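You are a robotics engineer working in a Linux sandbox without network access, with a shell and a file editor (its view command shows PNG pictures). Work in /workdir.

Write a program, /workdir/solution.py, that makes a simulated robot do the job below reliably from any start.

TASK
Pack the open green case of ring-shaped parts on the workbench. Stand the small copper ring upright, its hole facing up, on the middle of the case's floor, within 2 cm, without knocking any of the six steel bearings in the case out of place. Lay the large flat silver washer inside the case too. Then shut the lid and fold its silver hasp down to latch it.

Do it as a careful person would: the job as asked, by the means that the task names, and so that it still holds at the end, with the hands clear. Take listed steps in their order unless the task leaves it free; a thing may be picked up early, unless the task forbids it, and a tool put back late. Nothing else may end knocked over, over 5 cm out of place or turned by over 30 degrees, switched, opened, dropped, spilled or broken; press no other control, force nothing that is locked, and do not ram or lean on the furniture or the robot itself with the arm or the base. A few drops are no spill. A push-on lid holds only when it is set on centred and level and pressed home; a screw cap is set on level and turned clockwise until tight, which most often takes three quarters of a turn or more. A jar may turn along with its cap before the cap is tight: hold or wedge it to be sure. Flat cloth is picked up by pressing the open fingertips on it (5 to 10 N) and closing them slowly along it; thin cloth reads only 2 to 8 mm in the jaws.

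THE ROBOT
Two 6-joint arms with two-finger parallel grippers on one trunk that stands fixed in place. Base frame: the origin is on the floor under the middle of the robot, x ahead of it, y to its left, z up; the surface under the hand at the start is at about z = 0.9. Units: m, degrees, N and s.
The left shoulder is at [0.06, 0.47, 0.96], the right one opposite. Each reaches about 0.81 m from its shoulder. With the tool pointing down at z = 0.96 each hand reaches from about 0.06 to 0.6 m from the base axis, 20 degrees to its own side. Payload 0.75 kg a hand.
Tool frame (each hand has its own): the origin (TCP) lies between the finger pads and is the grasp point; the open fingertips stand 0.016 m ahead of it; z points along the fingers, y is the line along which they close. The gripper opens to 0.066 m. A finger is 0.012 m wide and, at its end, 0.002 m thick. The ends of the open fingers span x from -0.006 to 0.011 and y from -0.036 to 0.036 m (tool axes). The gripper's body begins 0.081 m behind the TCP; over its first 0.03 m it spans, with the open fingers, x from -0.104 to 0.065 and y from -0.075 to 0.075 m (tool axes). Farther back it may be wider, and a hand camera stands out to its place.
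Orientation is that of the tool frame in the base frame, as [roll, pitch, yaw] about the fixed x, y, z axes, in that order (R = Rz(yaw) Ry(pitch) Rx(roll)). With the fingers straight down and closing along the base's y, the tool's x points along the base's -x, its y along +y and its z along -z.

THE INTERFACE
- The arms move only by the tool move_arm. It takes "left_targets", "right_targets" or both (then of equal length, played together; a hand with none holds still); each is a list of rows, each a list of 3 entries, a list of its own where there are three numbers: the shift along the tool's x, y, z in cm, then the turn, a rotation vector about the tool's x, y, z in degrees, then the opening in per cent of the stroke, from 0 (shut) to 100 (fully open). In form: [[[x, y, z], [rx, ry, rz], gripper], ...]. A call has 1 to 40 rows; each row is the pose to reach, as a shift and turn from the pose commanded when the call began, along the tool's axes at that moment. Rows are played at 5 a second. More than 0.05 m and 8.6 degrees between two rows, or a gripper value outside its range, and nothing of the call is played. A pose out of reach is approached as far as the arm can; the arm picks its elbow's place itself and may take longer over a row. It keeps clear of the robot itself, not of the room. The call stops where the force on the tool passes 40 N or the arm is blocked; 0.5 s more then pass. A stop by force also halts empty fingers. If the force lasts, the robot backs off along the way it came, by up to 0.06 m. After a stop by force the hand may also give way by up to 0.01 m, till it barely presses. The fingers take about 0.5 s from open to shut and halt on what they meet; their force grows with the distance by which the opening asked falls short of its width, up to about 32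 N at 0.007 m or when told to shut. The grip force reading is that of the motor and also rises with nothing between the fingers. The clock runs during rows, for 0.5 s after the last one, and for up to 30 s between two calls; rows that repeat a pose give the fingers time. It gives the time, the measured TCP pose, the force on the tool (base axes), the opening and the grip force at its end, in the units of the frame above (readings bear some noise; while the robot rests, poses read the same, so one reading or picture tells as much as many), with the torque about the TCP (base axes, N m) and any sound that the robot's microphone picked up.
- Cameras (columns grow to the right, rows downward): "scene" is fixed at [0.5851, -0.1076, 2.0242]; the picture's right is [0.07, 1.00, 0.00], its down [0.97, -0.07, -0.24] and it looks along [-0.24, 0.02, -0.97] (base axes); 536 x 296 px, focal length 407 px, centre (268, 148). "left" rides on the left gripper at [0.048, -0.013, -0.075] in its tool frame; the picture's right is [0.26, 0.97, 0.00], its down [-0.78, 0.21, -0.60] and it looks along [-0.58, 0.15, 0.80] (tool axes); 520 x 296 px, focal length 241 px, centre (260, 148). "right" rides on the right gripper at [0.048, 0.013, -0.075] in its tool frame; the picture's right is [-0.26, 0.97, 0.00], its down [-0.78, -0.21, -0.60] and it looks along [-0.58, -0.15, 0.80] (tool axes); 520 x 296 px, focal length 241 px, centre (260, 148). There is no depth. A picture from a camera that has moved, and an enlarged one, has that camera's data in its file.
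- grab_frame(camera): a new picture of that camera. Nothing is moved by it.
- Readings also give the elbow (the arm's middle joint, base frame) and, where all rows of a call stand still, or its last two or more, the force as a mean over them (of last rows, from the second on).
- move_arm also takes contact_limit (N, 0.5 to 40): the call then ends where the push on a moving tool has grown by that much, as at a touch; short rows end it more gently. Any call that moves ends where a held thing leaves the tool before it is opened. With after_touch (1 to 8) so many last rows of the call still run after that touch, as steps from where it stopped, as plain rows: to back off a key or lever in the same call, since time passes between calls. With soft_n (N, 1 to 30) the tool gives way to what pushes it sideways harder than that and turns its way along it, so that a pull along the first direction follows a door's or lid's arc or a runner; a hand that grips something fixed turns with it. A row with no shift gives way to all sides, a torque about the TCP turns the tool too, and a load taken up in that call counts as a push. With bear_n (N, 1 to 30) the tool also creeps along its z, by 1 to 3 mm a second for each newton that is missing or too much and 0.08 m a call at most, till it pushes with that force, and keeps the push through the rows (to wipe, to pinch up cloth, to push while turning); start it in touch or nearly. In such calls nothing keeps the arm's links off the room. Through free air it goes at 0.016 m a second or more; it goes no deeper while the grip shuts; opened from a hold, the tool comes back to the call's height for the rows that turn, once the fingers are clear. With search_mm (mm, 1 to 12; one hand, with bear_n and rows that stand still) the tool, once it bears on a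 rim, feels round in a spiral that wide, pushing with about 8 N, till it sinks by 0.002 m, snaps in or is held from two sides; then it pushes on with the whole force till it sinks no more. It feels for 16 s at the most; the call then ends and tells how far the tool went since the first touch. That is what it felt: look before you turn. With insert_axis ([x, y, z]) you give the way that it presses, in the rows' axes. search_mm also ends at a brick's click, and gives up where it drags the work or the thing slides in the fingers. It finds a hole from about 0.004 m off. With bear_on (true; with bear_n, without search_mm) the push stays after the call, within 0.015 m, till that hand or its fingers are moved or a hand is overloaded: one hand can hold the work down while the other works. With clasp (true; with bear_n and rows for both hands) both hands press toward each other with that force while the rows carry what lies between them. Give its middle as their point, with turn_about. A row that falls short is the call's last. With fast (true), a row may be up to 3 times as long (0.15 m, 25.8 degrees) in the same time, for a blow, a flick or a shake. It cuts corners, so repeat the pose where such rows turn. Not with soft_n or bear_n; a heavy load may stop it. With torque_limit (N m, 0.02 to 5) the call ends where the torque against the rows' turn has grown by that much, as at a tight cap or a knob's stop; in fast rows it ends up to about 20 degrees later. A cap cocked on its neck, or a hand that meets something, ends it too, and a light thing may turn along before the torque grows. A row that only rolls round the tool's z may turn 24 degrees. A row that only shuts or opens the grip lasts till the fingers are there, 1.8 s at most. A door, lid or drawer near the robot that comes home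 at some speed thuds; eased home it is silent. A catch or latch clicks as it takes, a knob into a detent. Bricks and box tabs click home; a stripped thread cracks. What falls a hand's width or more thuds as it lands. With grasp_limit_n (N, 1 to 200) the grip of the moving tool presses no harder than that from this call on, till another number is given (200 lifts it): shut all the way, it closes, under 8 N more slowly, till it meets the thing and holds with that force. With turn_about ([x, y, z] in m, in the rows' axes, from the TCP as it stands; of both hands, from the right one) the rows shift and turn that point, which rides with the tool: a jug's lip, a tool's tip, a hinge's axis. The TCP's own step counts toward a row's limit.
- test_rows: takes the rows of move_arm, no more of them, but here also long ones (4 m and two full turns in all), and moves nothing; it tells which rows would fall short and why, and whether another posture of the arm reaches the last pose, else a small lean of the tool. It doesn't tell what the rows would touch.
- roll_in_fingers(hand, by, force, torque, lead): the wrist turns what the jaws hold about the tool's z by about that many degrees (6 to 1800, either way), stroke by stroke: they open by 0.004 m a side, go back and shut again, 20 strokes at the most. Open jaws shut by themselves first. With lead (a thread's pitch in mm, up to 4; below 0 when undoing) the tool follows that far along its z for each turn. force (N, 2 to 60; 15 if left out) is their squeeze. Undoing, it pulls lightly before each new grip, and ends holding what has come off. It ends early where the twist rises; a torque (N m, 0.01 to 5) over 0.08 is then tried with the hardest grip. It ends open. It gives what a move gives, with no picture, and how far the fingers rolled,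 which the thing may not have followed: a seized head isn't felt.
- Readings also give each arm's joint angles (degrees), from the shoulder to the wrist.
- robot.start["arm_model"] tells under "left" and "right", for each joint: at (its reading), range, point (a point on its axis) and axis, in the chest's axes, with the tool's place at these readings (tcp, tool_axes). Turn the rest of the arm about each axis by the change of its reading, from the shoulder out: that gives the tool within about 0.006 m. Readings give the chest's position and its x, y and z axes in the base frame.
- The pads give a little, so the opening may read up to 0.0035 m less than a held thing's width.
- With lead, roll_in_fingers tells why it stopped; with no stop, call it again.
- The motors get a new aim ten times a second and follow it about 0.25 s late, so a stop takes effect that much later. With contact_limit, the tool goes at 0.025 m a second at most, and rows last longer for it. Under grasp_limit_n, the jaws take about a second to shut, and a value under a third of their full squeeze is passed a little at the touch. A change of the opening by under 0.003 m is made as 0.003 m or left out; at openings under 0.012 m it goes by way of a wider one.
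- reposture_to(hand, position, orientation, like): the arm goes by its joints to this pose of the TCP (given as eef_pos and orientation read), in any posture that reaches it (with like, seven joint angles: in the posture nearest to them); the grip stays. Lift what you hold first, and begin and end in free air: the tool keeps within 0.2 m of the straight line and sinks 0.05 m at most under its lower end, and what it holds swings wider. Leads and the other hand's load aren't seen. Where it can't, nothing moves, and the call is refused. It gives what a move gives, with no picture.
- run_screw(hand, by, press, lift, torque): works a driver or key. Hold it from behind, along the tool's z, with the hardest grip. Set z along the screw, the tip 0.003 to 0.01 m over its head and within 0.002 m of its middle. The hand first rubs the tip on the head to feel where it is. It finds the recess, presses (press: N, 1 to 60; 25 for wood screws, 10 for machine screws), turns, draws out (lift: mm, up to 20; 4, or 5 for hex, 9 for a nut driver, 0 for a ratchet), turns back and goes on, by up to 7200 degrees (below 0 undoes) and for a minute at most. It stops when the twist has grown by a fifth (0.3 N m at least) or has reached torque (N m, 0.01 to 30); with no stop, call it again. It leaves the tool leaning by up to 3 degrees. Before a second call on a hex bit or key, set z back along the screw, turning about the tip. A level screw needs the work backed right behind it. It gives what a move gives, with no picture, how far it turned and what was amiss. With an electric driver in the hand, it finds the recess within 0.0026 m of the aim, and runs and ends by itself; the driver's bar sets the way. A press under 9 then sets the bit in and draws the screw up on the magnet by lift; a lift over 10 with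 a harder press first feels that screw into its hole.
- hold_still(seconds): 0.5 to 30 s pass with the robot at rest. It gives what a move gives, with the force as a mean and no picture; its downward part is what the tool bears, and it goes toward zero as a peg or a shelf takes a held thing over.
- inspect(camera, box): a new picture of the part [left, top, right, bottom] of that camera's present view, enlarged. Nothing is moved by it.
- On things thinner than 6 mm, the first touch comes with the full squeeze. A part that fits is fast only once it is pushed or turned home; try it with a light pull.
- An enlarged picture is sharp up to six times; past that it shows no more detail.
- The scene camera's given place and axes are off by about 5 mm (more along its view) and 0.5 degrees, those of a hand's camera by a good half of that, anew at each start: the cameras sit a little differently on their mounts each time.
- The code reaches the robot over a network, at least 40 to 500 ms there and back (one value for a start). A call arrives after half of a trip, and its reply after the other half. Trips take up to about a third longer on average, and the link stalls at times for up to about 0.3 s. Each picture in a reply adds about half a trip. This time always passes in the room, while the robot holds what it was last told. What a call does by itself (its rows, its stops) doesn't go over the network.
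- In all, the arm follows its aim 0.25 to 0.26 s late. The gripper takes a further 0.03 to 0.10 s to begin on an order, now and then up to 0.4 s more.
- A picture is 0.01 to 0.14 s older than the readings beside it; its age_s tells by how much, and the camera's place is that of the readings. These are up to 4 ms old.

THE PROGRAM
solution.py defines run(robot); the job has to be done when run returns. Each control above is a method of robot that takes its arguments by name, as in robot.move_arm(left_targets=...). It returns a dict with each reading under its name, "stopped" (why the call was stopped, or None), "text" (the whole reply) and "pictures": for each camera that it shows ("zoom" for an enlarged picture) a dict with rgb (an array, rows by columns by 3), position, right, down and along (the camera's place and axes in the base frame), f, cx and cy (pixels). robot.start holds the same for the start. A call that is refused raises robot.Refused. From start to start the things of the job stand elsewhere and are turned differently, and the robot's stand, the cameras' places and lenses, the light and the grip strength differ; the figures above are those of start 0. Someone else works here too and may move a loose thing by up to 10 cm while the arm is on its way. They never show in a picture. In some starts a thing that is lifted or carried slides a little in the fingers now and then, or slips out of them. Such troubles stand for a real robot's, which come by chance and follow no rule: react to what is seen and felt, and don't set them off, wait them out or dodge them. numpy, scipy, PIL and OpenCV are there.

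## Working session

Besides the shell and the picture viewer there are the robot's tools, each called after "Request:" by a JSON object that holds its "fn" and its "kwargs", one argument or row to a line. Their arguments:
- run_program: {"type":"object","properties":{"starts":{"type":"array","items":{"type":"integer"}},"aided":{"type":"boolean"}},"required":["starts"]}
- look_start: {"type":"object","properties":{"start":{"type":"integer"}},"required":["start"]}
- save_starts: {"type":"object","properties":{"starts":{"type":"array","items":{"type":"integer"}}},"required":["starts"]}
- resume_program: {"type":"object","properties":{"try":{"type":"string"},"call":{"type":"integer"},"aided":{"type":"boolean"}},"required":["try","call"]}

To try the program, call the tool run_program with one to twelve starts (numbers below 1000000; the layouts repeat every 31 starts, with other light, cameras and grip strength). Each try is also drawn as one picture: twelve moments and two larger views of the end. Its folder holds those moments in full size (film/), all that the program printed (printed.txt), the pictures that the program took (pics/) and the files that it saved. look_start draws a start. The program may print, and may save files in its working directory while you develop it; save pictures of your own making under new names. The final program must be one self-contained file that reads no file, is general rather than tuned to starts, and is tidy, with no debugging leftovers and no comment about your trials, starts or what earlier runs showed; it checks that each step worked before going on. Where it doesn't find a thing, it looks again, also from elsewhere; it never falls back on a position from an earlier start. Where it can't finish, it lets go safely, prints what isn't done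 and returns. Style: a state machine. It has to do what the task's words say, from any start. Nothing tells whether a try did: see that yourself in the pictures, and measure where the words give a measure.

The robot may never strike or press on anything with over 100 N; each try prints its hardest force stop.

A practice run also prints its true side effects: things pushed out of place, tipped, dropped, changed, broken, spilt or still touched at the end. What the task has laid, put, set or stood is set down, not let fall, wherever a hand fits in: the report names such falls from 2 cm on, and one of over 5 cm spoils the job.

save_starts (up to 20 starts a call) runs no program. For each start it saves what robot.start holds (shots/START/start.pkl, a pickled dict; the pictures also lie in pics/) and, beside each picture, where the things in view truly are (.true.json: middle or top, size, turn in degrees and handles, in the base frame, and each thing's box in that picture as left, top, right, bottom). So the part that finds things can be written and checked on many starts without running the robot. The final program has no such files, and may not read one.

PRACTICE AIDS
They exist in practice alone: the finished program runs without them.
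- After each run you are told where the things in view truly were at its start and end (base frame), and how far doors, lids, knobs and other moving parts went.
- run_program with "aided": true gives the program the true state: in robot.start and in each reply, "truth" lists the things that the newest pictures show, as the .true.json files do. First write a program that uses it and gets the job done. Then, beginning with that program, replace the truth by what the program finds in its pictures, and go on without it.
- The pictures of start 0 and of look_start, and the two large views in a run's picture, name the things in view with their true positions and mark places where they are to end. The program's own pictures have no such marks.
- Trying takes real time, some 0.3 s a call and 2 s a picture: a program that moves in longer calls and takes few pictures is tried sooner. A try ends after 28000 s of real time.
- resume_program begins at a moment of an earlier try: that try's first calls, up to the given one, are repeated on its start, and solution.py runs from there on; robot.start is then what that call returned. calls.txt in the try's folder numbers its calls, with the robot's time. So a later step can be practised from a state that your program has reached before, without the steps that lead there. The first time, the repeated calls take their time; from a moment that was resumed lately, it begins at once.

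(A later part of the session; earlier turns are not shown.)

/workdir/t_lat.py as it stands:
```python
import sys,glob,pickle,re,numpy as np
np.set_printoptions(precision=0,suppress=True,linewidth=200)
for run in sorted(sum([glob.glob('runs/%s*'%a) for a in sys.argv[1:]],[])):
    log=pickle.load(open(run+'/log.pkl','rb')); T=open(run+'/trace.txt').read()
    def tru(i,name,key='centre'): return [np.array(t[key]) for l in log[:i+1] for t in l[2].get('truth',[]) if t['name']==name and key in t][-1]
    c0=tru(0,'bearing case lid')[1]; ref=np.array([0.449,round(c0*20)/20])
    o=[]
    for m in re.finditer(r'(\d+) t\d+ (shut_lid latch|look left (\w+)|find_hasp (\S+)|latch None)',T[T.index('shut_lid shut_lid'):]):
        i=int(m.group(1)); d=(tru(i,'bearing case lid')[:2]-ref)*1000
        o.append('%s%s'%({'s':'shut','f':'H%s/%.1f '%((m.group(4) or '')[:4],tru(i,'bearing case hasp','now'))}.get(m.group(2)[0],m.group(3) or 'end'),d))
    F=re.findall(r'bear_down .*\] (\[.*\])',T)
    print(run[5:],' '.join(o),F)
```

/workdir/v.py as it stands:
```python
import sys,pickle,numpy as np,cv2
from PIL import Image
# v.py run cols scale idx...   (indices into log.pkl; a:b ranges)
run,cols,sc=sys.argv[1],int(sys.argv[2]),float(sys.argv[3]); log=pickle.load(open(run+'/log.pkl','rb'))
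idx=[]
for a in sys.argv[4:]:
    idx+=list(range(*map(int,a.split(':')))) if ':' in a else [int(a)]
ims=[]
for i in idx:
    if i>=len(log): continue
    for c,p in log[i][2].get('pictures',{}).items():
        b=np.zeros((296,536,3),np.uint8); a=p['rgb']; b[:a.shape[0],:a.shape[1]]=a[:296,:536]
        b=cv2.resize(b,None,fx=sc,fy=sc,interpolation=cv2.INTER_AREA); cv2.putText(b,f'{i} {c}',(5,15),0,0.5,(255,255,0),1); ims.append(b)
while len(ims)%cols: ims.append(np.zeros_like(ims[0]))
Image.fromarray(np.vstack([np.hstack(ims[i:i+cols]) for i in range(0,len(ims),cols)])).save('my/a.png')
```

Request:
{"fn": "run_program", "kwargs": {
  "starts": [155,156,157,158,159,160,161,162,163,164,165,185],
  "aided": true
}}

```text
start 155: the program ran to its end; ended at 210 s after 127 calls; force stops 0; side effects: none; picture: runs/031_start155/film.png
truly, at the start (base frame, m): bearing case top [0.45, 0.05, 0.905], turned -90.0 degrees; ball bearing middle [0.41, 0.05, 0.908], turned -87.0 degrees; ball bearing middle [0.485, 0.05, 0.908], turned -95.0 degrees; fender washer middle [0.54, 0.244, 0.901], turned -72.0 degrees; bearing case lid middle [0.57, 0.049, 1.027], turned to 110.0 degrees (shut 0.0, open 110.0); bearing case hasp middle [0.606, 0.05, 1.125], turned to 80.0 degrees (shut 0.0, open 80.0); brass knob middle [0.4, -0.28, 0.913], turned 0.0 degrees; moisture meter switch middle [0.577, 0.421, 0.93], slid to -0.0 (shut 0.0, open 0.012); moisture meter middle [0.569, 0.468, 0.913], turned 100.0 degrees; cordless driver chuck middle [0.63, 0.276, 1.094], turned to -0.0 degrees (shut 0.0, open 360.0); started nail middle [0.62, -0.35, 0.975], slid to 0.0 (shut 0.0, open 0.025); walnut serving board middle [0.63, -0.56, 0.91], turned 90.0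 degrees; bar clamp middle [0.6, 0.759, 0.912], turned 0.0 degrees; north top bench drawer middle [0.479, 0.545, 0.77], slid to 0.0 (shut 0.0, open 0.38); ball bearing middle [0.41, 0.13, 0.908], turned -93.0 degrees; shelf beam middle [0.62, -0.27, 0.93], turned 90.0 degrees
truly, at the end (base frame, m): bearing case lid middle [0.449, 0.049, 0.954], turned to -0.0 degrees (shut 0.0, open 110.0); bearing case hasp middle [0.361, 0.049, 0.94], turned to -0.0 degrees (shut 0.0, open 80.0); brass knob middle [0.4, -0.28, 0.913], turned 0.0 degrees; moisture meter switch middle [0.577, 0.421, 0.93], slid to -0.0 (shut 0.0, open 0.012); moisture meter middle [0.569, 0.468, 0.913], turned 100.0 degrees
truly, parts that move: bearing case lid turns from 0 (shut) to 110 (open) degrees: 110 at the start, -0 to 110 on the way, -0 at the end; bearing case hasp turns from 0 (shut) to 80 (open) degrees: 80 at the start, -0 to 80 on the way, -0 at the end; moisture meter switch slides from 0 (shut) to 12 (open) mm: -0 at the start, -0 to -0 on the way, -0 at the end; cordless driver chuck turns from 0 (shut) to 360 (open) degrees: -0 at the start, -0 to -0 on the way, -0 at the end; started nail slides from 0 (shut) to 25 (open) mm: 0 at the start, 0 to 0 on the way, 0 at the end; north top bench drawer slides from 0 (shut) to 380 (open) mm: 0 at the start, 0 to 0 on the way, 0 at the end; battery pack release lever turns from 0 (shut) to 45 (open) degrees: -0 at the start, -0 to -0 on the way, -0 at the end
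Done: the ring and the washer are in the case, the lid is shut and the hasp is latched.

start 156: the program ran to its end; ended at 198 s after 122 calls; force stops 0; side effects: none; picture: runs/031_start156/film.png
truly, at the start (base frame, m): copper ferrule middle [0.508, -0.214, 0.908], turned 17.0 degrees; bearing case top [0.45, -0.05, 0.905], turned -90.0 degrees; ball bearing middle [0.41, -0.05, 0.908], turned -87.0 degrees; ball bearing middle [0.485, -0.05, 0.908], turned -95.0 degrees; fender washer middle [0.538, 0.236, 0.901], turned -120.0 degrees; bearing case lid middle [0.57, -0.051, 1.027], turned to 110.0 degrees (shut 0.0, open 110.0); bearing case hasp middle [0.606, -0.05, 1.125], turned to 80.0 degrees (shut 0.0, open 80.0); brass knob middle [0.4, -0.38, 0.913], turned 0.0 degrees; started nail middle [0.62, -0.45, 0.975], slid to 0.0 (shut 0.0, open 0.025); bar clamp middle [0.6, 0.659, 0.912], turned 0.0 degrees; moisture meter middle [0.569, 0.368, 0.913], turned 100.0 degrees; bar clamp jaw middle [0.555, 0.656, 0.912], slid to -0.0 (shut 0.0, open 0.16); shelf beam middle [0.62, -0.37, 0.93], turned 90.0 degrees; bar clamp pad middle [0.547, 0.69, 0.912], slid to 0.0 (shut 0.0, open 0.024); north top bench drawer middle [0.479, 0.445, 0.77], slid to 0.0 (shut 0.0, open 0.38); ball bearing middle [0.41, -0.13, 0.908], turned -95.0 degrees
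truly, at the end (base frame, m): bearing case lid middle [0.451, -0.048, 0.954], turned to -0.0 degrees (shut 0.0, open 110.0); bearing case hasp middle [0.362, -0.048, 0.94], turned to 1.9 degrees (shut 0.0, open 80.0); brass knob middle [0.4, -0.38, 0.913], turned 0.0 degrees; bar clamp middle [0.6, 0.659, 0.912], turned 0.0 degrees
truly, parts that move: bearing case lid turns from 0 (shut) to 110 (open) degrees: 110 at the start, -0 to 110 on the way, -0 at the end; bearing case hasp turns from 0 (shut) to 80 (open) degrees: 80 at the start, 1.9 to 80 on the way, 1.9 at the end; started nail slides from 0 (shut) to 25 (open) mm: 0 at the start, 0 to 0 on the way, 0 at the end; bar clamp jaw slides from 0 (shut) to 160 (open) mm: -0 at the start, -0 to -0 on the way, -0 at the end; bar clamp pad slides from 0 (shut) to 24 (open) mm: 0 at the start, 0 to 0 on the way, 0 at the end; north top bench drawer slides from 0 (shut) to 380 (open) mm: 0 at the start, 0 to 0 on the way, 0 at the end; cordless driver chuck turns from 0 (shut) to 360 (open) degrees: -0 at the start, -0 to -0 on the way, -0 at the end; centre top bench drawer slides from 0 (shut) to 380 (open) mm: 0 at the start, 0 to 0 on the way, 0 at the end
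Done: the ring and the washer are in the case, the lid is shut and the hasp is latched.

start 157: the program ran to its end; ended at 172 s after 96 calls; force stops 0; side effects: none; picture: runs/031_start157/film.png
truly, at the start (base frame, m): copper ferrule middle [0.413, -0.134, 0.908], turned 14.0 degrees; bearing case top [0.45, 0.05, 0.905], turned -90.0 degrees; ball bearing middle [0.41, 0.05, 0.908], turned -87.0 degrees; ball bearing middle [0.485, 0.05, 0.908], turned -95.0 degrees; fender washer middle [0.515, 0.219, 0.901], turned 140.0 degrees; bearing case lid middle [0.57, 0.049, 1.027], turned to 110.0 degrees (shut 0.0, open 110.0); bearing case hasp middle [0.606, 0.05, 1.125], turned to 80.0 degrees (shut 0.0, open 80.0); brass knob middle [0.4, -0.28, 0.913], turned 0.0 degrees; moisture meter switch middle [0.577, 0.421, 0.93], slid to -0.0 (shut 0.0, open 0.012); moisture meter middle [0.569, 0.468, 0.913], turned 100.0 degrees; started nail middle [0.62, -0.35, 0.975], slid to 0.0 (shut 0.0, open 0.025); cordless driver chuck middle [0.63, 0.276, 1.094], turned to -0.0 degrees (shut 0.0, open 360.0); walnut serving board middle [0.63, -0.56, 0.91], turned 90.0 degrees; ball bearing middle [0.41, 0.13, 0.908], turned -93.0 degrees; bar clamp middle [0.6, 0.759, 0.912], turned 0.0 degrees; north top bench drawer middle [0.479, 0.545, 0.77], slid to 0.0 (shut 0.0, open 0.38)
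truly, at the end (base frame, m): bearing case lid middle [0.45, 0.052, 0.954], turned to -0.0 degrees (shut 0.0, open 110.0); bearing case hasp middle [0.361, 0.052, 0.94], turned to -0.0 degrees (shut 0.0, open 80.0); brass knob middle [0.4, -0.28, 0.913], turned 0.0 degrees; moisture meter switch middle [0.577, 0.421, 0.93], slid to -0.0 (shut 0.0, open 0.012); moisture meter middle [0.569, 0.468, 0.913], turned 100.0 degrees
truly, parts that move: bearing case lid turns from 0 (shut) to 110 (open) degrees: 110 at the start, -0 to 110 on the way, -0 at the end; bearing case hasp turns from 0 (shut) to 80 (open) degrees: 80 at the start, -0 to 80 on the way, -0 at the end; moisture meter switch slides from 0 (shut) to 12 (open) mm: -0 at the start, -0 to -0 on the way, -0 at the end; started nail slides from 0 (shut) to 25 (open) mm: 0 at the start, 0 to 0 on the way, 0 at the end; cordless driver chuck turns from 0 (shut) to 360 (open) degrees: -0 at the start, -0 to -0 on the way, -0 at the end; north top bench drawer slides from 0 (shut) to 380 (open) mm: 0 at the start, 0 to 0 on the way, 0 at the end; centre top bench drawer slides from 0 (shut) to 380 (open) mm: 0 at the start, 0 to 0 on the way, 0 at the end
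Done: the ring and the washer are in the case, the lid is shut and the hasp is latched.

start 158: the program ran to its end; ended at 172 s after 114 calls; force stops 0; side effects: none; picture: runs/031_start158/film.png
truly, at the start (base frame, m): bearing case top [0.45, 0.1, 0.905], turned -90.0 degrees; ball bearing middle [0.41, 0.1, 0.908], turned -87.0 degrees; ball bearing middle [0.485, 0.1, 0.908], turned -95.0 degrees; fender washer middle [0.373, 0.439, 0.901], turned 110.0 degrees; bearing case lid middle [0.57, 0.099, 1.027], turned to 110.0 degrees (shut 0.0, open 110.0); bearing case hasp middle [0.606, 0.1, 1.125], turned to 80.0 degrees (shut 0.0, open 80.0); brass knob middle [0.4, -0.23, 0.913], turned 0.0 degrees; moisture meter switch middle [0.577, 0.471, 0.93], slid to -0.0 (shut 0.0, open 0.012); cordless driver chuck middle [0.63, 0.326, 1.094], turned to -0.0 degrees (shut 0.0, open 360.0); moisture meter middle [0.569, 0.518, 0.913], turned 100.0 degrees; ball bearing middle [0.41, 0.18, 0.908], turned -93.0 degrees; walnut serving board middle [0.63, -0.51, 0.91], turned 90.0 degrees; ball bearing middle [0.485, 0.18, 0.908], turned -95.0 degrees; cordless driver trigger middle [0.684, 0.316, 1.051], slid to -0.0 (shut 0.0, open 0.008); cordless driver direction switch middle [0.691, 0.319, 1.07], slid to 0.0 (shut 0.0, open 0.008)
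truly, at the end (base frame, m): bearing case lid middle [0.451, 0.101, 0.954], turned to -0.0 degrees (shut 0.0, open 110.0); bearing case hasp middle [0.363, 0.102, 0.94], turned to -0.0 degrees (shut 0.0, open 80.0); brass knob middle [0.4, -0.23, 0.913], turned 0.0 degrees; moisture meter switch middle [0.577, 0.471, 0.93], slid to -0.0 (shut 0.0, open 0.012); moisture meter middle [0.569, 0.518, 0.913], turned 100.0 degrees; cordless driver chuck middle [0.63, 0.326, 1.094], turned to -0.0 degrees (shut 0.0, open 360.0)
truly, parts that move: bearing case lid turns from 0 (shut) to 110 (open) degrees: 110 at the start, -0 to 110 on the way, -0 at the end; bearing case hasp turns from 0 (shut) to 80 (open) degrees: 80 at the start, -0 to 80 on the way, -0 at the end; moisture meter switch slides from 0 (shut) to 12 (open) mm: -0 at the start, -0 to -0 on the way, -0 at the end; cordless driver chuck turns from 0 (shut) to 360 (open) degrees: -0 at the start, -0 to -0 on the way, -0 at the end; cordless driver trigger slides from 0 (shut) to 8 (open) mm: -0 at the start, -0 to -0 on the way, -0 at the end; cordless driver direction switch slides from 0 (shut) to 8 (open) mm: 0 at the start, 0 to 0 on the way, 0 at the end; started nail slides from 0 (shut) to 25 (open) mm: 0 at the start, 0 to 0 on the way, 0 at the end; centre top bench drawer slides from 0 (shut) to 380 (open) mm: 0 at the start, 0 to 0 on the way, 0 at the end
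Done: the ring and the washer are in the case, the lid is shut and the hasp is latched.

start 159: the program ran to its end; ended at 259 s after 153 calls; force stops 0; side effects: none; picture: runs/031_start159/film.png
truly, at the start (base frame, m): copper ferrule middle [0.46, -0.138, 0.908], turned -169.0 degrees; bearing case top [0.45, 0.15, 0.905], turned -90.0 degrees; ball bearing middle [0.41, 0.15, 0.908], turned -87.0 degrees; ball bearing middle [0.485, 0.15, 0.908], turned -95.0 degrees; fender washer middle [0.339, 0.331, 0.901], turned 44.0 degrees; bearing case lid middle [0.57, 0.149, 1.027], turned to 110.0 degrees (shut 0.0, open 110.0); bearing case hasp middle [0.606, 0.15, 1.125], turned to 80.0 degrees (shut 0.0, open 80.0); cordless driver chuck middle [0.63, 0.376, 1.094], turned to -0.0 degrees (shut 0.0, open 360.0); moisture meter switch middle [0.577, 0.521, 0.93], slid to -0.0 (shut 0.0, open 0.012); ball bearing middle [0.41, 0.23, 0.908], turned -93.0 degrees; moisture meter middle [0.569, 0.568, 0.913], turned 100.0 degrees; ball bearing middle [0.485, 0.23, 0.908], turned -95.0 degrees; brass knob middle [0.4, -0.18, 0.913], turned 0.0 degrees; cordless driver trigger middle [0.684, 0.366, 1.051], slid to -0.0 (shut 0.0, open 0.008); walnut serving board middle [0.63, -0.46, 0.91], turned 90.0 degrees; bearing case middle [0.45, 0.15, 0.924], turned -90.0 degrees
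truly, at the end (base frame, m): bearing case lid middle [0.45, 0.15, 0.954], turned to -0.0 degrees (shut 0.0, open 110.0); bearing case hasp middle [0.361, 0.15, 0.94], turned to -0.0 degrees (shut 0.0, open 80.0); brass knob middle [0.4, -0.18, 0.913], turned 0.0 degrees; cordless driver chuck middle [0.63, 0.376, 1.094], turned to -0.0 degrees (shut 0.0, open 360.0); moisture meter switch middle [0.577, 0.521, 0.93], slid to -0.0 (shut 0.0, open 0.012)
truly, parts that move: bearing case lid turns from 0 (shut) to 110 (open) degrees: 110 at the start, -0 to 110 on the way, -0 at the end; bearing case hasp turns from 0 (shut) to 80 (open) degrees: 80 at the start, -0 to 80 on the way, -0 at the end; cordless driver chuck turns from 0 (shut) to 360 (open) degrees: -0 at the start, -0 to -0 on the way, -0 at the end; moisture meter switch slides from 0 (shut) to 12 (open) mm: -0 at the start, -0 to -0 on the way, -0 at the end; cordless driver trigger slides from 0 (shut) to 8 (open) mm: -0 at the start, -0 to -0 on the way, -0 at the end; started nail slides from 0 (shut) to 25 (open) mm: 0 at the start, 0 to 0 on the way, 0 at the end; centre top bench drawer slides from 0 (shut) to 380 (open) mm: 0 at the start, 0 to 0 on the way, 0 at the end; old nail slides from 0 (shut) to 25 (open) mm: 16 at the start, 16 to 16 on the way, 16 at the end
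Done: the ring and the washer are in the case, the lid is shut and the hasp is latched.

start 160: the program ran to its end; ended at 205 s after 111 calls; force stops 0; side effects: none; picture: runs/031_start160/film.png
truly, at the start (base frame, m): bearing case top [0.45, 0.05, 0.905], turned -90.0 degrees; ball bearing middle [0.41, 0.05, 0.908], turned -87.0 degrees; ball bearing middle [0.485, 0.05, 0.908], turned -95.0 degrees; fender washer middle [0.31, 0.265, 0.901], turned -68.0 degrees; bearing case lid middle [0.57, 0.049, 1.027], turned to 110.0 degrees (shut 0.0, open 110.0); bearing case hasp middle [0.606, 0.05, 1.125], turned to 80.0 degrees (shut 0.0, open 80.0); brass knob middle [0.4, -0.28, 0.913], turned 0.0 degrees; moisture meter switch middle [0.577, 0.421, 0.93], slid to -0.0 (shut 0.0, open 0.012); moisture meter middle [0.569, 0.468, 0.913], turned 100.0 degrees; cordless driver chuck middle [0.63, 0.276, 1.094], turned to -0.0 degrees (shut 0.0, open 360.0); walnut serving board middle [0.63, -0.56, 0.91], turned 90.0 degrees; bar clamp middle [0.6, 0.759, 0.912], turned 0.0 degrees; north top bench drawer middle [0.479, 0.545, 0.77], slid to 0.0 (shut 0.0, open 0.38); ball bearing middle [0.41, 0.13, 0.908], turned -93.0 degrees; shelf beam middle [0.62, -0.27, 0.93], turned 90.0 degrees; cordless driver direction switch middle [0.691, 0.269, 1.07], slid to 0.0 (shut 0.0, open 0.008)
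truly, at the end (base frame, m): bearing case lid middle [0.451, 0.051, 0.954], turned to -0.0 degrees (shut 0.0, open 110.0); bearing case hasp middle [0.362, 0.052, 0.94], turned to -0.0 degrees (shut 0.0, open 80.0); brass knob middle [0.4, -0.28, 0.913], turned 0.0 degrees; moisture meter switch middle [0.577, 0.421, 0.93], slid to -0.0 (shut 0.0, open 0.012); moisture meter middle [0.569, 0.468, 0.913], turned 100.0 degrees
truly, parts that move: bearing case lid turns from 0 (shut) to 110 (open) degrees: 110 at the start, -0 to 110 on the way, -0 at the end; bearing case hasp turns from 0 (shut) to 80 (open) degrees: 80 at the start, -0 to 80 on the way, -0 at the end; moisture meter switch slides from 0 (shut) to 12 (open) mm: -0 at the start, -0 to -0 on the way, -0 at the end; cordless driver chuck turns from 0 (shut) to 360 (open) degrees: -0 at the start, -0 to -0 on the way, -0 at the end; north top bench drawer slides from 0 (shut) to 380 (open) mm: 0 at the start, 0 to 0 on the way, 0 at the end; cordless driver direction switch slides from 0 (shut) to 8 (open) mm: 0 at the start, 0 to 0 on the way, 0 at the end; centre top bench drawer slides from 0 (shut) to 380 (open) mm: 0 at the start, 0 to 0 on the way, 0 at the end; old nail slides from 0 (shut) to 25 (open) mm: 16 at the start, 16 to 16 on the way, 16 at the end
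Done: the ring and the washer are in the case, the lid is shut and the hasp is latched.

start 161: the program ran to its end; ended at 185 s after 119 calls; force stops 0; side effects: none; picture: runs/031_start161/film.png
truly, at the start (base frame, m): copper ferrule middle [0.347, -0.271, 0.908], turned 159.0 degrees; bearing case top [0.45, -0.05, 0.905], turned -90.0 degrees; ball bearing middle [0.41, -0.05, 0.908], turned -87.0 degrees; ball bearing middle [0.485, -0.05, 0.908], turned -95.0 degrees; fender washer middle [0.487, 0.198, 0.901], turned 56.0 degrees; bearing case lid middle [0.57, -0.051, 1.027], turned to 110.0 degrees (shut 0.0, open 110.0); bearing case hasp middle [0.606, -0.05, 1.125], turned to 80.0 degrees (shut 0.0, open 80.0); brass knob middle [0.4, -0.38, 0.913], turned 0.0 degrees; started nail middle [0.62, -0.45, 0.975], slid to 0.0 (shut 0.0, open 0.025); bar clamp middle [0.6, 0.659, 0.912], turned 0.0 degrees; moisture meter middle [0.569, 0.368, 0.913], turned 100.0 degrees; moisture meter switch middle [0.577, 0.321, 0.93], slid to -0.0 (shut 0.0, open 0.012); bar clamp jaw middle [0.555, 0.656, 0.912], slid to -0.0 (shut 0.0, open 0.16); shelf beam middle [0.62, -0.37, 0.93], turned 90.0 degrees; bar clamp pad middle [0.547, 0.69, 0.912], slid to 0.0 (shut 0.0, open 0.024); ball bearing middle [0.41, -0.13, 0.908], turned -95.0 degrees
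truly, at the end (base frame, m): bearing case lid middle [0.452, -0.049, 0.954], turned to -0.0 degrees (shut 0.0, open 110.0); bearing case hasp middle [0.363, -0.049, 0.94], turned to -0.0 degrees (shut 0.0, open 80.0); brass knob middle [0.4, -0.38, 0.913], turned 0.0 degrees; bar clamp middle [0.6, 0.659, 0.912], turned 0.0 degrees; moisture meter middle [0.569, 0.368, 0.913], turned 100.0 degrees
truly, parts that move: bearing case lid turns from 0 (shut) to 110 (open) degrees: 110 at the start, -0 to 110 on the way, -0 at the end; bearing case hasp turns from 0 (shut) to 80 (open) degrees: 80 at the start, -0 to 80 on the way, -0 at the end; started nail slides from 0 (shut) to 25 (open) mm: 0 at the start, 0 to 0 on the way, 0 at the end; moisture meter switch slides from 0 (shut) to 12 (open) mm: -0 at the start, -0 to -0 on the way, -0 at the end; bar clamp jaw slides from 0 (shut) to 160 (open) mm: -0 at the start, -0 to -0 on the way, -0 at the end; bar clamp pad slides from 0 (shut) to 24 (open) mm: 0 at the start, 0 to 0 on the way, 0 at the end; cordless driver chuck turns from 0 (shut) to 360 (open) degrees: -0 at the start, -0 to -0 on the way, -0 at the end; centre top bench drawer slides from 0 (shut) to 380 (open) mm: 0 at the start, 0 to 0 on the way, 0 at the end
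Done: the ring and the washer are in the case, the lid is shut and the hasp is latched.

start 162: the program ran to its end; ended at 194 s after 109 calls; force stops 0; side effects: none; picture: runs/031_start162/film.png
truly, at the start (base frame, m): bearing case top [0.45, 0.05, 0.905], turned -90.0 degrees; ball bearing middle [0.41, 0.05, 0.908], turned -87.0 degrees; ball bearing middle [0.485, 0.05, 0.908], turned -95.0 degrees; fender washer middle [0.45, 0.24, 0.901], turned 159.0 degrees; bearing case lid middle [0.57, 0.049, 1.027], turned to 110.0 degrees (shut 0.0, open 110.0); bearing case hasp middle [0.606, 0.05, 1.125], turned to 80.0 degrees (shut 0.0, open 80.0); brass knob middle [0.4, -0.28, 0.913], turned 0.0 degrees; moisture meter switch middle [0.577, 0.421, 0.93], slid to -0.0 (shut 0.0, open 0.012); moisture meter middle [0.569, 0.468, 0.913], turned 100.0 degrees; started nail middle [0.62, -0.35, 0.975], slid to 0.0 (shut 0.0, open 0.025); cordless driver chuck middle [0.63, 0.276, 1.094], turned to -0.0 degrees (shut 0.0, open 360.0); walnut serving board middle [0.63, -0.56, 0.91], turned 90.0 degrees; bar clamp middle [0.6, 0.759, 0.912], turned 0.0 degrees; ball bearing middle [0.41, 0.13, 0.908], turned -93.0 degrees; shelf beam middle [0.62, -0.27, 0.93], turned 90.0 degrees
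truly, at the end (base frame, m): bearing case lid middle [0.45, 0.051, 0.954], turned to -0.0 degrees (shut 0.0, open 110.0); bearing case hasp middle [0.362, 0.051, 0.94], turned to -0.0 degrees (shut 0.0, open 80.0); brass knob middle [0.4, -0.28, 0.913], turned 0.0 degrees; moisture meter switch middle [0.577, 0.421, 0.93], slid to -0.0 (shut 0.0, open 0.012); moisture meter middle [0.569, 0.468, 0.913], turned 100.0 degrees
truly, parts that move: bearing case lid turns from 0 (shut) to 110 (open) degrees: 110 at the start, -0 to 110 on the way, -0 at the end; bearing case hasp turns from 0 (shut) to 80 (open) degrees: 80 at the start, -0 to 80 on the way, -0 at the end; moisture meter switch slides from 0 (shut) to 12 (open) mm: -0 at the start, -0 to -0 on the way, -0 at the end; started nail slides from 0 (shut) to 25 (open) mm: 0 at the start, 0 to 0 on the way, 0 at the end; cordless driver chuck turns from 0 (shut) to 360 (open) degrees: -0 at the start, -0 to -0 on the way, -0 at the end; old nail slides from 0 (shut) to 25 (open) mm: 16 at the start, 16 to 16 on the way, 16 at the end; centre top bench drawer slides from 0 (shut) to 380 (open) mm: 0 at the start, 0 to 0 on the way, 0 at the end; first hinge screw slides from 0 (shut) to 16 (open) mm: 0 at the start, 0 to 0 on the way, 0 at the end
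Done: the ring and the washer are in the case, the lid is shut and the hasp is latched.

start 163: the program ran to its end; ended at 161 s after 96 calls; force stops 0; side effects: none; picture: runs/031_start163/film.png
truly, at the start (base frame, m): copper ferrule middle [0.387, -0.206, 0.908], turned -23.0 degrees; bearing case top [0.45, 0.05, 0.905], turned -90.0 degrees; ball bearing middle [0.41, 0.05, 0.908], turned -87.0 degrees; ball bearing middle [0.485, 0.05, 0.908], turned -95.0 degrees; fender washer middle [0.351, 0.29, 0.901], turned 83.0 degrees; bearing case lid middle [0.57, 0.049, 1.027], turned to 110.0 degrees (shut 0.0, open 110.0); bearing case hasp middle [0.606, 0.05, 1.125], turned to 80.0 degrees (shut 0.0, open 80.0); brass knob middle [0.4, -0.28, 0.913], turned 0.0 degrees; moisture meter switch middle [0.577, 0.421, 0.93], slid to -0.0 (shut 0.0, open 0.012); moisture meter middle [0.569, 0.468, 0.913], turned 100.0 degrees; started nail middle [0.62, -0.35, 0.975], slid to 0.0 (shut 0.0, open 0.025); cordless driver chuck middle [0.63, 0.276, 1.094], turned to -0.0 degrees (shut 0.0, open 360.0); walnut serving board middle [0.63, -0.56, 0.91], turned 90.0 degrees; bar clamp middle [0.6, 0.759, 0.912], turned 0.0 degrees; ball bearing middle [0.41, 0.13, 0.908], turned -93.0 degrees; shelf beam middle [0.62, -0.27, 0.93], turned 90.0 degrees
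truly, at the end (base frame, m): bearing case lid middle [0.451, 0.051, 0.954], turned to -0.0 degrees (shut 0.0, open 110.0); bearing case hasp middle [0.362, 0.052, 0.94], turned to -0.0 degrees (shut 0.0, open 80.0); brass knob middle [0.4, -0.28, 0.913], turned 0.0 degrees; moisture meter middle [0.569, 0.468, 0.913], turned 100.0 degrees; moisture meter switch middle [0.577, 0.421, 0.93], slid to -0.0 (shut 0.0, open 0.012)
truly, parts that move: bearing case lid turns from 0 (shut) to 110 (open) degrees: 110 at the start, -0 to 110 on the way, -0 at the end; bearing case hasp turns from 0 (shut) to 80 (open) degrees: 80 at the start, -0 to 80 on the way, -0 at the end; moisture meter switch slides from 0 (shut) to 12 (open) mm: -0 at the start, -0 to -0 on the way, -0 at the end; started nail slides from 0 (shut) to 25 (open) mm: 0 at the start, 0 to 0 on the way, 0 at the end; cordless driver chuck turns from 0 (shut) to 360 (open) degrees: -0 at the start, -0 to -0 on the way, -0 at the end; centre top bench drawer slides from 0 (shut) to 380 (open) mm: 0 at the start, 0 to 0 on the way, 0 at the end
Done: the ring and the washer are in the case, the lid is shut and the hasp is latched.

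start 164: the program ran to its end; ended at 201 s after 134 calls; force stops 0; side effects: none; picture: runs/031_start164/film.png
truly, at the start (base frame, m): copper ferrule middle [0.343, -0.239, 0.908], turned 24.0 degrees; bearing case top [0.45, 0.05, 0.905], turned -90.0 degrees; ball bearing middle [0.41, 0.05, 0.908], turned -87.0 degrees; ball bearing middle [0.485, 0.05, 0.908], turned -95.0 degrees; fender washer middle [0.32, 0.357, 0.901], turned 2.0 degrees; bearing case lid middle [0.57, 0.049, 1.027], turned to 110.0 degrees (shut 0.0, open 110.0); bearing case hasp middle [0.606, 0.05, 1.125], turned to 80.0 degrees (shut 0.0, open 80.0); brass knob middle [0.4, -0.28, 0.913], turned 0.0 degrees; moisture meter switch middle [0.577, 0.421, 0.93], slid to -0.0 (shut 0.0, open 0.012); moisture meter middle [0.569, 0.468, 0.913], turned 100.0 degrees; started nail middle [0.62, -0.35, 0.975], slid to 0.0 (shut 0.0, open 0.025); cordless driver chuck middle [0.63, 0.276, 1.094], turned to -0.0 degrees (shut 0.0, open 360.0); walnut serving board middle [0.63, -0.56, 0.91], turned 90.0 degrees; bar clamp middle [0.6, 0.759, 0.912], turned 0.0 degrees; north top bench drawer middle [0.479, 0.545, 0.77], slid to 0.0 (shut 0.0, open 0.38); ball bearing middle [0.41, 0.13, 0.908], turned -93.0 degrees
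truly, at the end (base frame, m): bearing case lid middle [0.45, 0.05, 0.954], turned to -0.0 degrees (shut 0.0, open 110.0); bearing case hasp middle [0.361, 0.051, 0.94], turned to -0.0 degrees (shut 0.0, open 80.0); brass knob middle [0.4, -0.28, 0.913], turned 0.0 degrees; moisture meter switch middle [0.577, 0.421, 0.93], slid to -0.0 (shut 0.0, open 0.012); moisture meter middle [0.569, 0.468, 0.913], turned 100.0 degrees
truly, parts that move: bearing case lid turns from 0 (shut) to 110 (open) degrees: 110 at the start, -0 to 110 on the way, -0 at the end; bearing case hasp turns from 0 (shut) to 80 (open) degrees: 80 at the start, -0 to 80 on the way, -0 at the end; moisture meter switch slides from 0 (shut) to 12 (open) mm: -0 at the start, -0 to -0 on the way, -0 at the end; started nail slides from 0 (shut) to 25 (open) mm: 0 at the start, 0 to 0 on the way, 0 at the end; cordless driver chuck turns from 0 (shut) to 360 (open) degrees: -0 at the start, -0 to -0 on the way, -0 at the end; north top bench drawer slides from 0 (shut) to 380 (open) mm: 0 at the start, 0 to 0 on the way, 0 at the end; cordless driver direction switch slides from 0 (shut) to 8 (open) mm: 0 at the start, 0 to 0 on the way, 0 at the end; cordless driver trigger slides from 0 (shut) to 8 (open) mm: -0 at the start, -0 to -0 on the way, -0 at the end
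Done: the ring and the washer are in the case, the lid is shut and the hasp is latched.

start 165: the program ran to its end; ended at 172 s after 96 calls; force stops 0; side effects: none; picture: runs/031_start165/film.png
truly, at the start (base frame, m): copper ferrule middle [0.401, -0.229, 0.908], turned -95.0 degrees; bearing case top [0.45, 0.05, 0.905], turned -90.0 degrees; ball bearing middle [0.41, 0.05, 0.908], turned -87.0 degrees; ball bearing middle [0.485, 0.05, 0.908], turned -95.0 degrees; fender washer middle [0.333, 0.269, 0.901], turned 172.0 degrees; bearing case lid middle [0.57, 0.049, 1.027], turned to 110.0 degrees (shut 0.0, open 110.0); bearing case hasp middle [0.606, 0.05, 1.125], turned to 80.0 degrees (shut 0.0, open 80.0); brass knob middle [0.4, -0.28, 0.913], turned 0.0 degrees; moisture meter switch middle [0.577, 0.421, 0.93], slid to -0.0 (shut 0.0, open 0.012); moisture meter middle [0.569, 0.468, 0.913], turned 100.0 degrees; started nail middle [0.62, -0.35, 0.975], slid to 0.0 (shut 0.0, open 0.025); cordless driver chuck middle [0.63, 0.276, 1.094], turned to -0.0 degrees (shut 0.0, open 360.0); walnut serving board middle [0.63, -0.56, 0.91], turned 90.0 degrees; bar clamp middle [0.6, 0.759, 0.912], turned 0.0 degrees; ball bearing middle [0.41, 0.13, 0.908], turned -93.0 degrees; shelf beam middle [0.62, -0.27, 0.93], turned 90.0 degrees
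truly, at the end (base frame, m): bearing case lid middle [0.449, 0.05, 0.954], turned to -0.0 degrees (shut 0.0, open 110.0); bearing case hasp middle [0.361, 0.05, 0.94], turned to 0.0 degrees (shut 0.0, open 80.0); brass knob middle [0.4, -0.28, 0.913], turned 0.0 degrees; moisture meter switch middle [0.577, 0.421, 0.93], slid to -0.0 (shut 0.0, open 0.012); moisture meter middle [0.569, 0.468, 0.913], turned 100.0 degrees
truly, parts that move: bearing case lid turns from 0 (shut) to 110 (open) degrees: 110 at the start, -0 to 110 on the way, -0 at the end; bearing case hasp turns from 0 (shut) to 80 (open) degrees: 80 at the start, -0 to 80 on the way, 0 at the end; moisture meter switch slides from 0 (shut) to 12 (open) mm: -0 at the start, -0 to -0 on the way, -0 at the end; started nail slides from 0 (shut) to 25 (open) mm: 0 at the start, 0 to 0 on the way, 0 at the end; cordless driver chuck turns from 0 (shut) to 360 (open) degrees: -0 at the start, -0 to -0 on the way, -0 at the end; old nail slides from 0 (shut) to 25 (open) mm: 16 at the start, 16 to 16 on the way, 16 at the end; centre top bench drawer slides from 0 (shut) to 380 (open) mm: 0 at the start, 0 to 0 on the way, 0 at the end; cordless driver direction switch slides from 0 (shut) to 8 (open) mm: 0 at the start, 0 to 0 on the way, 0 at the end
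Done: the ring and the washer are in the case, the lid is shut and the hasp is latched.

start 185: the program ran to its end; ended at 284 s after 165 calls; force stops 0; side effects: none; picture: runs/031_start185/film.png
truly, at the start (base frame, m): bearing case top [0.45, 0.05, 0.905], turned -90.0 degrees; ball bearing middle [0.41, 0.05, 0.908], turned -87.0 degrees; ball bearing middle [0.485, 0.05, 0.908], turned -95.0 degrees; fender washer middle [0.427, 0.386, 0.901], turned 43.0 degrees; bearing case lid middle [0.57, 0.049, 1.027], turned to 110.0 degrees (shut 0.0, open 110.0); bearing case hasp middle [0.606, 0.05, 1.125], turned to 80.0 degrees (shut 0.0, open 80.0); brass knob middle [0.4, -0.28, 0.913], turned 0.0 degrees; moisture meter switch middle [0.577, 0.421, 0.93], slid to -0.0 (shut 0.0, open 0.012); moisture meter middle [0.569, 0.468, 0.913], turned 100.0 degrees; started nail middle [0.62, -0.35, 0.975], slid to 0.0 (shut 0.0, open 0.025); cordless driver chuck middle [0.63, 0.276, 1.094], turned to -0.0 degrees (shut 0.0, open 360.0); walnut serving board middle [0.63, -0.56, 0.91], turned 90.0 degrees; bar clamp middle [0.6, 0.759, 0.912], turned 0.0 degrees; ball bearing middle [0.41, 0.13, 0.908], turned -93.0 degrees; shelf beam middle [0.62, -0.27, 0.93], turned 90.0 degrees
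truly, at the end (base frame, m): bearing case lid middle [0.466, 0.048, 0.954], turned to -0.0 degrees (shut 0.0, open 110.0); bearing case hasp middle [0.379, 0.064, 0.94], turned to -0.0 degrees (shut 0.0, open 80.0); brass knob middle [0.4, -0.28, 0.913], turned 0.0 degrees; moisture meter switch middle [0.577, 0.421, 0.93], slid to -0.0 (shut 0.0, open 0.012); moisture meter middle [0.569, 0.468, 0.913], turned 100.0 degrees
truly, parts that move: bearing case lid turns from 0 (shut) to 110 (open) degrees: 110 at the start, -0 to 110 on the way, -0 at the end; bearing case hasp turns from 0 (shut) to 80 (open) degrees: 80 at the start, -0 to 80 on the way, -0 at the end; moisture meter switch slides from 0 (shut) to 12 (open) mm: -0 at the start, -0 to -0 on the way, -0 at the end; started nail slides from 0 (shut) to 25 (open) mm: 0 at the start, 0 to 0 on the way, 0 at the end; cordless driver chuck turns from 0 (shut) to 360 (open) degrees: -0 at the start, -0 to -0 on the way, -0 at the end; old nail slides from 0 (shut) to 25 (open) mm: 16 at the start, 16 to 16 on the way, 16 at the end; centre top bench drawer slides from 0 (shut) to 380 (open) mm: 0 at the start, 0 to 0 on the way, 0 at the end; centre middle bench drawer slides from 0 (shut) to 380 (open) mm: 0 at the start, 0 to 0 on the way, 0 at the end
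Done: the ring and the washer are in the case, the lid is shut and the hasp is latched.
```

```bash
cd /workdir && python sm.py 031
```

```text
031_start155 t210 plans 3 slip 1 miss 0 stops 0 nolook 0 moved 0 lid 1 strokes 2 R 3,-2 z913 t0 W -3,46 z906 t180 bear 1 case [ 0. -1.  0.] hasp -0.0 | ok
031_start156 t198 plans 3 slip 0 miss 1 stops 0 nolook 1 moved 0 lid 1 strokes 2 R 4,3 z913 t0 W 0,47 z906 t0 bear 1 case [2. 3. 0.] hasp 1.9 | ok
031_start157 t172 plans 2 slip 0 miss 0 stops 0 nolook 1 moved 0 lid 1 strokes 1 R 5,0 z913 t0 W -2,46 z906 t0 bear 2 case [0. 3. 0.] hasp -0.0 | ok
031_start158 t172 plans 3 slip 0 miss 0 stops 0 nolook 1 moved 0 lid 1 strokes 1 R 5,1 z913 t0 W 0,46 z906 t0 bear 1 case [2. 2. 0.] hasp -0.0 | ok
031_start159 t259 plans 5 slip 1 miss 1 stops 0 nolook 0 moved 0 lid 1 strokes 1 R 2,-1 z913 t0 W -3,45 z906 t180 bear 0 case [1. 0. 0.] hasp -0.0 | ok
031_start160 t205 plans 3 slip 0 miss 0 stops 0 nolook 0 moved 0 lid 1 strokes 1 R 1,-1 z913 t0 W -4,46 z906 t0 bear 1 case [2. 2. 0.] hasp -0.0 | ok
031_start161 t185 plans 3 slip 0 miss 1 stops 0 nolook 0 moved 0 lid 1 strokes 2 R 1,1 z913 t0 W -2,48 z906 t0 bear 1 case [3. 1. 0.] hasp -0.0 | ok
031_start162 t194 plans 3 slip 1 miss 0 stops 0 nolook 0 moved 0 lid 1 strokes 1 R 0,3 z913 t0 W 3,44 z906 t0 bear 1 case [1. 1. 0.] hasp -0.0 | ok
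031_start163 t161 plans 2 slip 0 miss 0 stops 0 nolook 0 moved 0 lid 1 strokes 1 R 4,0 z913 t0 W -3,45 z906 t0 bear 1 case [2. 2. 0.] hasp -0.0 | ok
031_start164 t201 plans 3 slip 0 miss 0 stops 0 nolook 2 moved 0 lid 1 strokes 1 R 1,-1 z913 t0 W -2,47 z906 t0 bear 1 case [0. 1. 0.] hasp -0.0 | ok
031_start165 t172 plans 2 slip 0 miss 0 stops 0 nolook 1 moved 0 lid 1 strokes 1 R 0,2 z913 t0 W 4,50 z906 t0 bear 1 case [0. 1. 0.] hasp 0.0 | ok
031_start185 t284 plans 3 slip 0 miss 1 stops 0 nolook 1 moved 0 lid 1 strokes 6 R 0,0 z913 t0 W -2,46 z906 t0 bear 1 case [ 17.  -2. -10.] hasp -0.0 | ok
```

```bash
cd /workdir && python t_lat.py 031 | cut -c1-420; grep find_hasp runs/031_start185/trace.txt; python v.py runs/031_start185 2 1.2 $(grep find_hasp runs/031_start185/trace.txt | awk '{print $1}' | head -6 | tr '\n' ' ')
```

```text
031_start155 shut[-1. -2.] True[-1. -2.] True[ 0. -2.] H4.68/4.0 [ 0. -2.] True[ 0. -2.] True[ 0. -2.] H0.10/-0.0 [ 0. -2.] end[ 0. -1.] ['[12.9, 12.3, 21.8]']
031_start156 shut[-1. -1.] True[0. 1.] True[1. 2.] H19.1/22.7 [1. 2.] True[1. 2.] True[2. 2.] H0.06/1.9 [2. 2.] end[2. 2.] ['[5.2, 2.8, 27.1]']
031_start157 shut[-2. -1.] True[-1.  1.] True[1. 2.] H1.48/-0.0 [1. 2.] end[1. 2.] ['[6.7, 7.6, 25.8]']
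031_start158 shut[ 0. -1.] True[1. 0.] True[2. 1.] H0.06/-0.0 [2. 1.] end[2. 1.] ['[6.3, 7.0, 24.2]']
031_start159 shut[ 0. -1.] True[ 0. -1.] True[1. 0.] H0.06/-0.0 [1. 0.] end[1. 0.] ['[10.3, 12.1, 23.0]']
031_start160 shut[ 0. -1.] True[ 0. -1.] True[ 0. -1.] H0.60/-0.0 [ 0. -1.] end[2. 1.] ['[12.8, 12.3, 21.1]']
031_start161 shut[ 0. -2.] True[1. 0.] True[3. 1.] H6.64/7.9 [3. 1.] True[3. 1.] True[3. 1.] H-1.0/-0.0 [3. 1.] end[3. 1.] ['[3.7, 1.5, 25.7]']
031_start162 shut[ 0. -2.] True[1. 0.] True[1. 1.] H-2.9/-0.0 [1. 1.] end[1. 1.] ['[6.7, 6.3, 25.9]']
031_start163 shut[ 0. -1.] True[ 0. -1.] True[0. 0.] H-0.6/-0.0 [0. 0.] end[2. 1.] ['[9.5, 10.2, 23.8]']
031_start164 shut[ 0. -1.] True[ 0. -1.] True[ 0. -1.] H0.62/-0.0 [ 0. -1.] end[1. 0.] ['[11.0, 11.1, 22.5]']
031_start165 shut[-1. -1.] True[ 0. -1.] True[0. 0.] H0.43/0.0 [0. 0.] end[0. 0.] ['[9.1, 11.3, 21.3]']
031_start185 shut[ 0. -1.] True[1. 1.] True[2. 1.] H2.19/-0.0 [2. 1.] True[2. 1.] True[3. 2.] H2.98/-0.0 [3. 2.] True[3. 2.] True[8. 0.] H3.01/-0.0 [8. 0.] True[8. 0.] True[17. -4.] H3.17/-0.0 [17. -4.] True[17. -4.] True[24. -9.] HNone/-0.0 [24. -9.] shut[15. -4.] True[15. -3.] True[17. -2.] H1.85/-0.0 [17. -2.] end[17. -2.] ['[6.0, 7.7, 26.8]', '[7.5, 7.5, 27.9]']
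109 t157 find_hasp 2.19691773848488
118 t175 find_hasp 2.9841308818902967
126 t193 find_hasp 3.01146656357421
134 t211 find_hasp 3.1733535035259046
142 t231 find_hasp None
161 t271 find_hasp 1.8537019302305058
```

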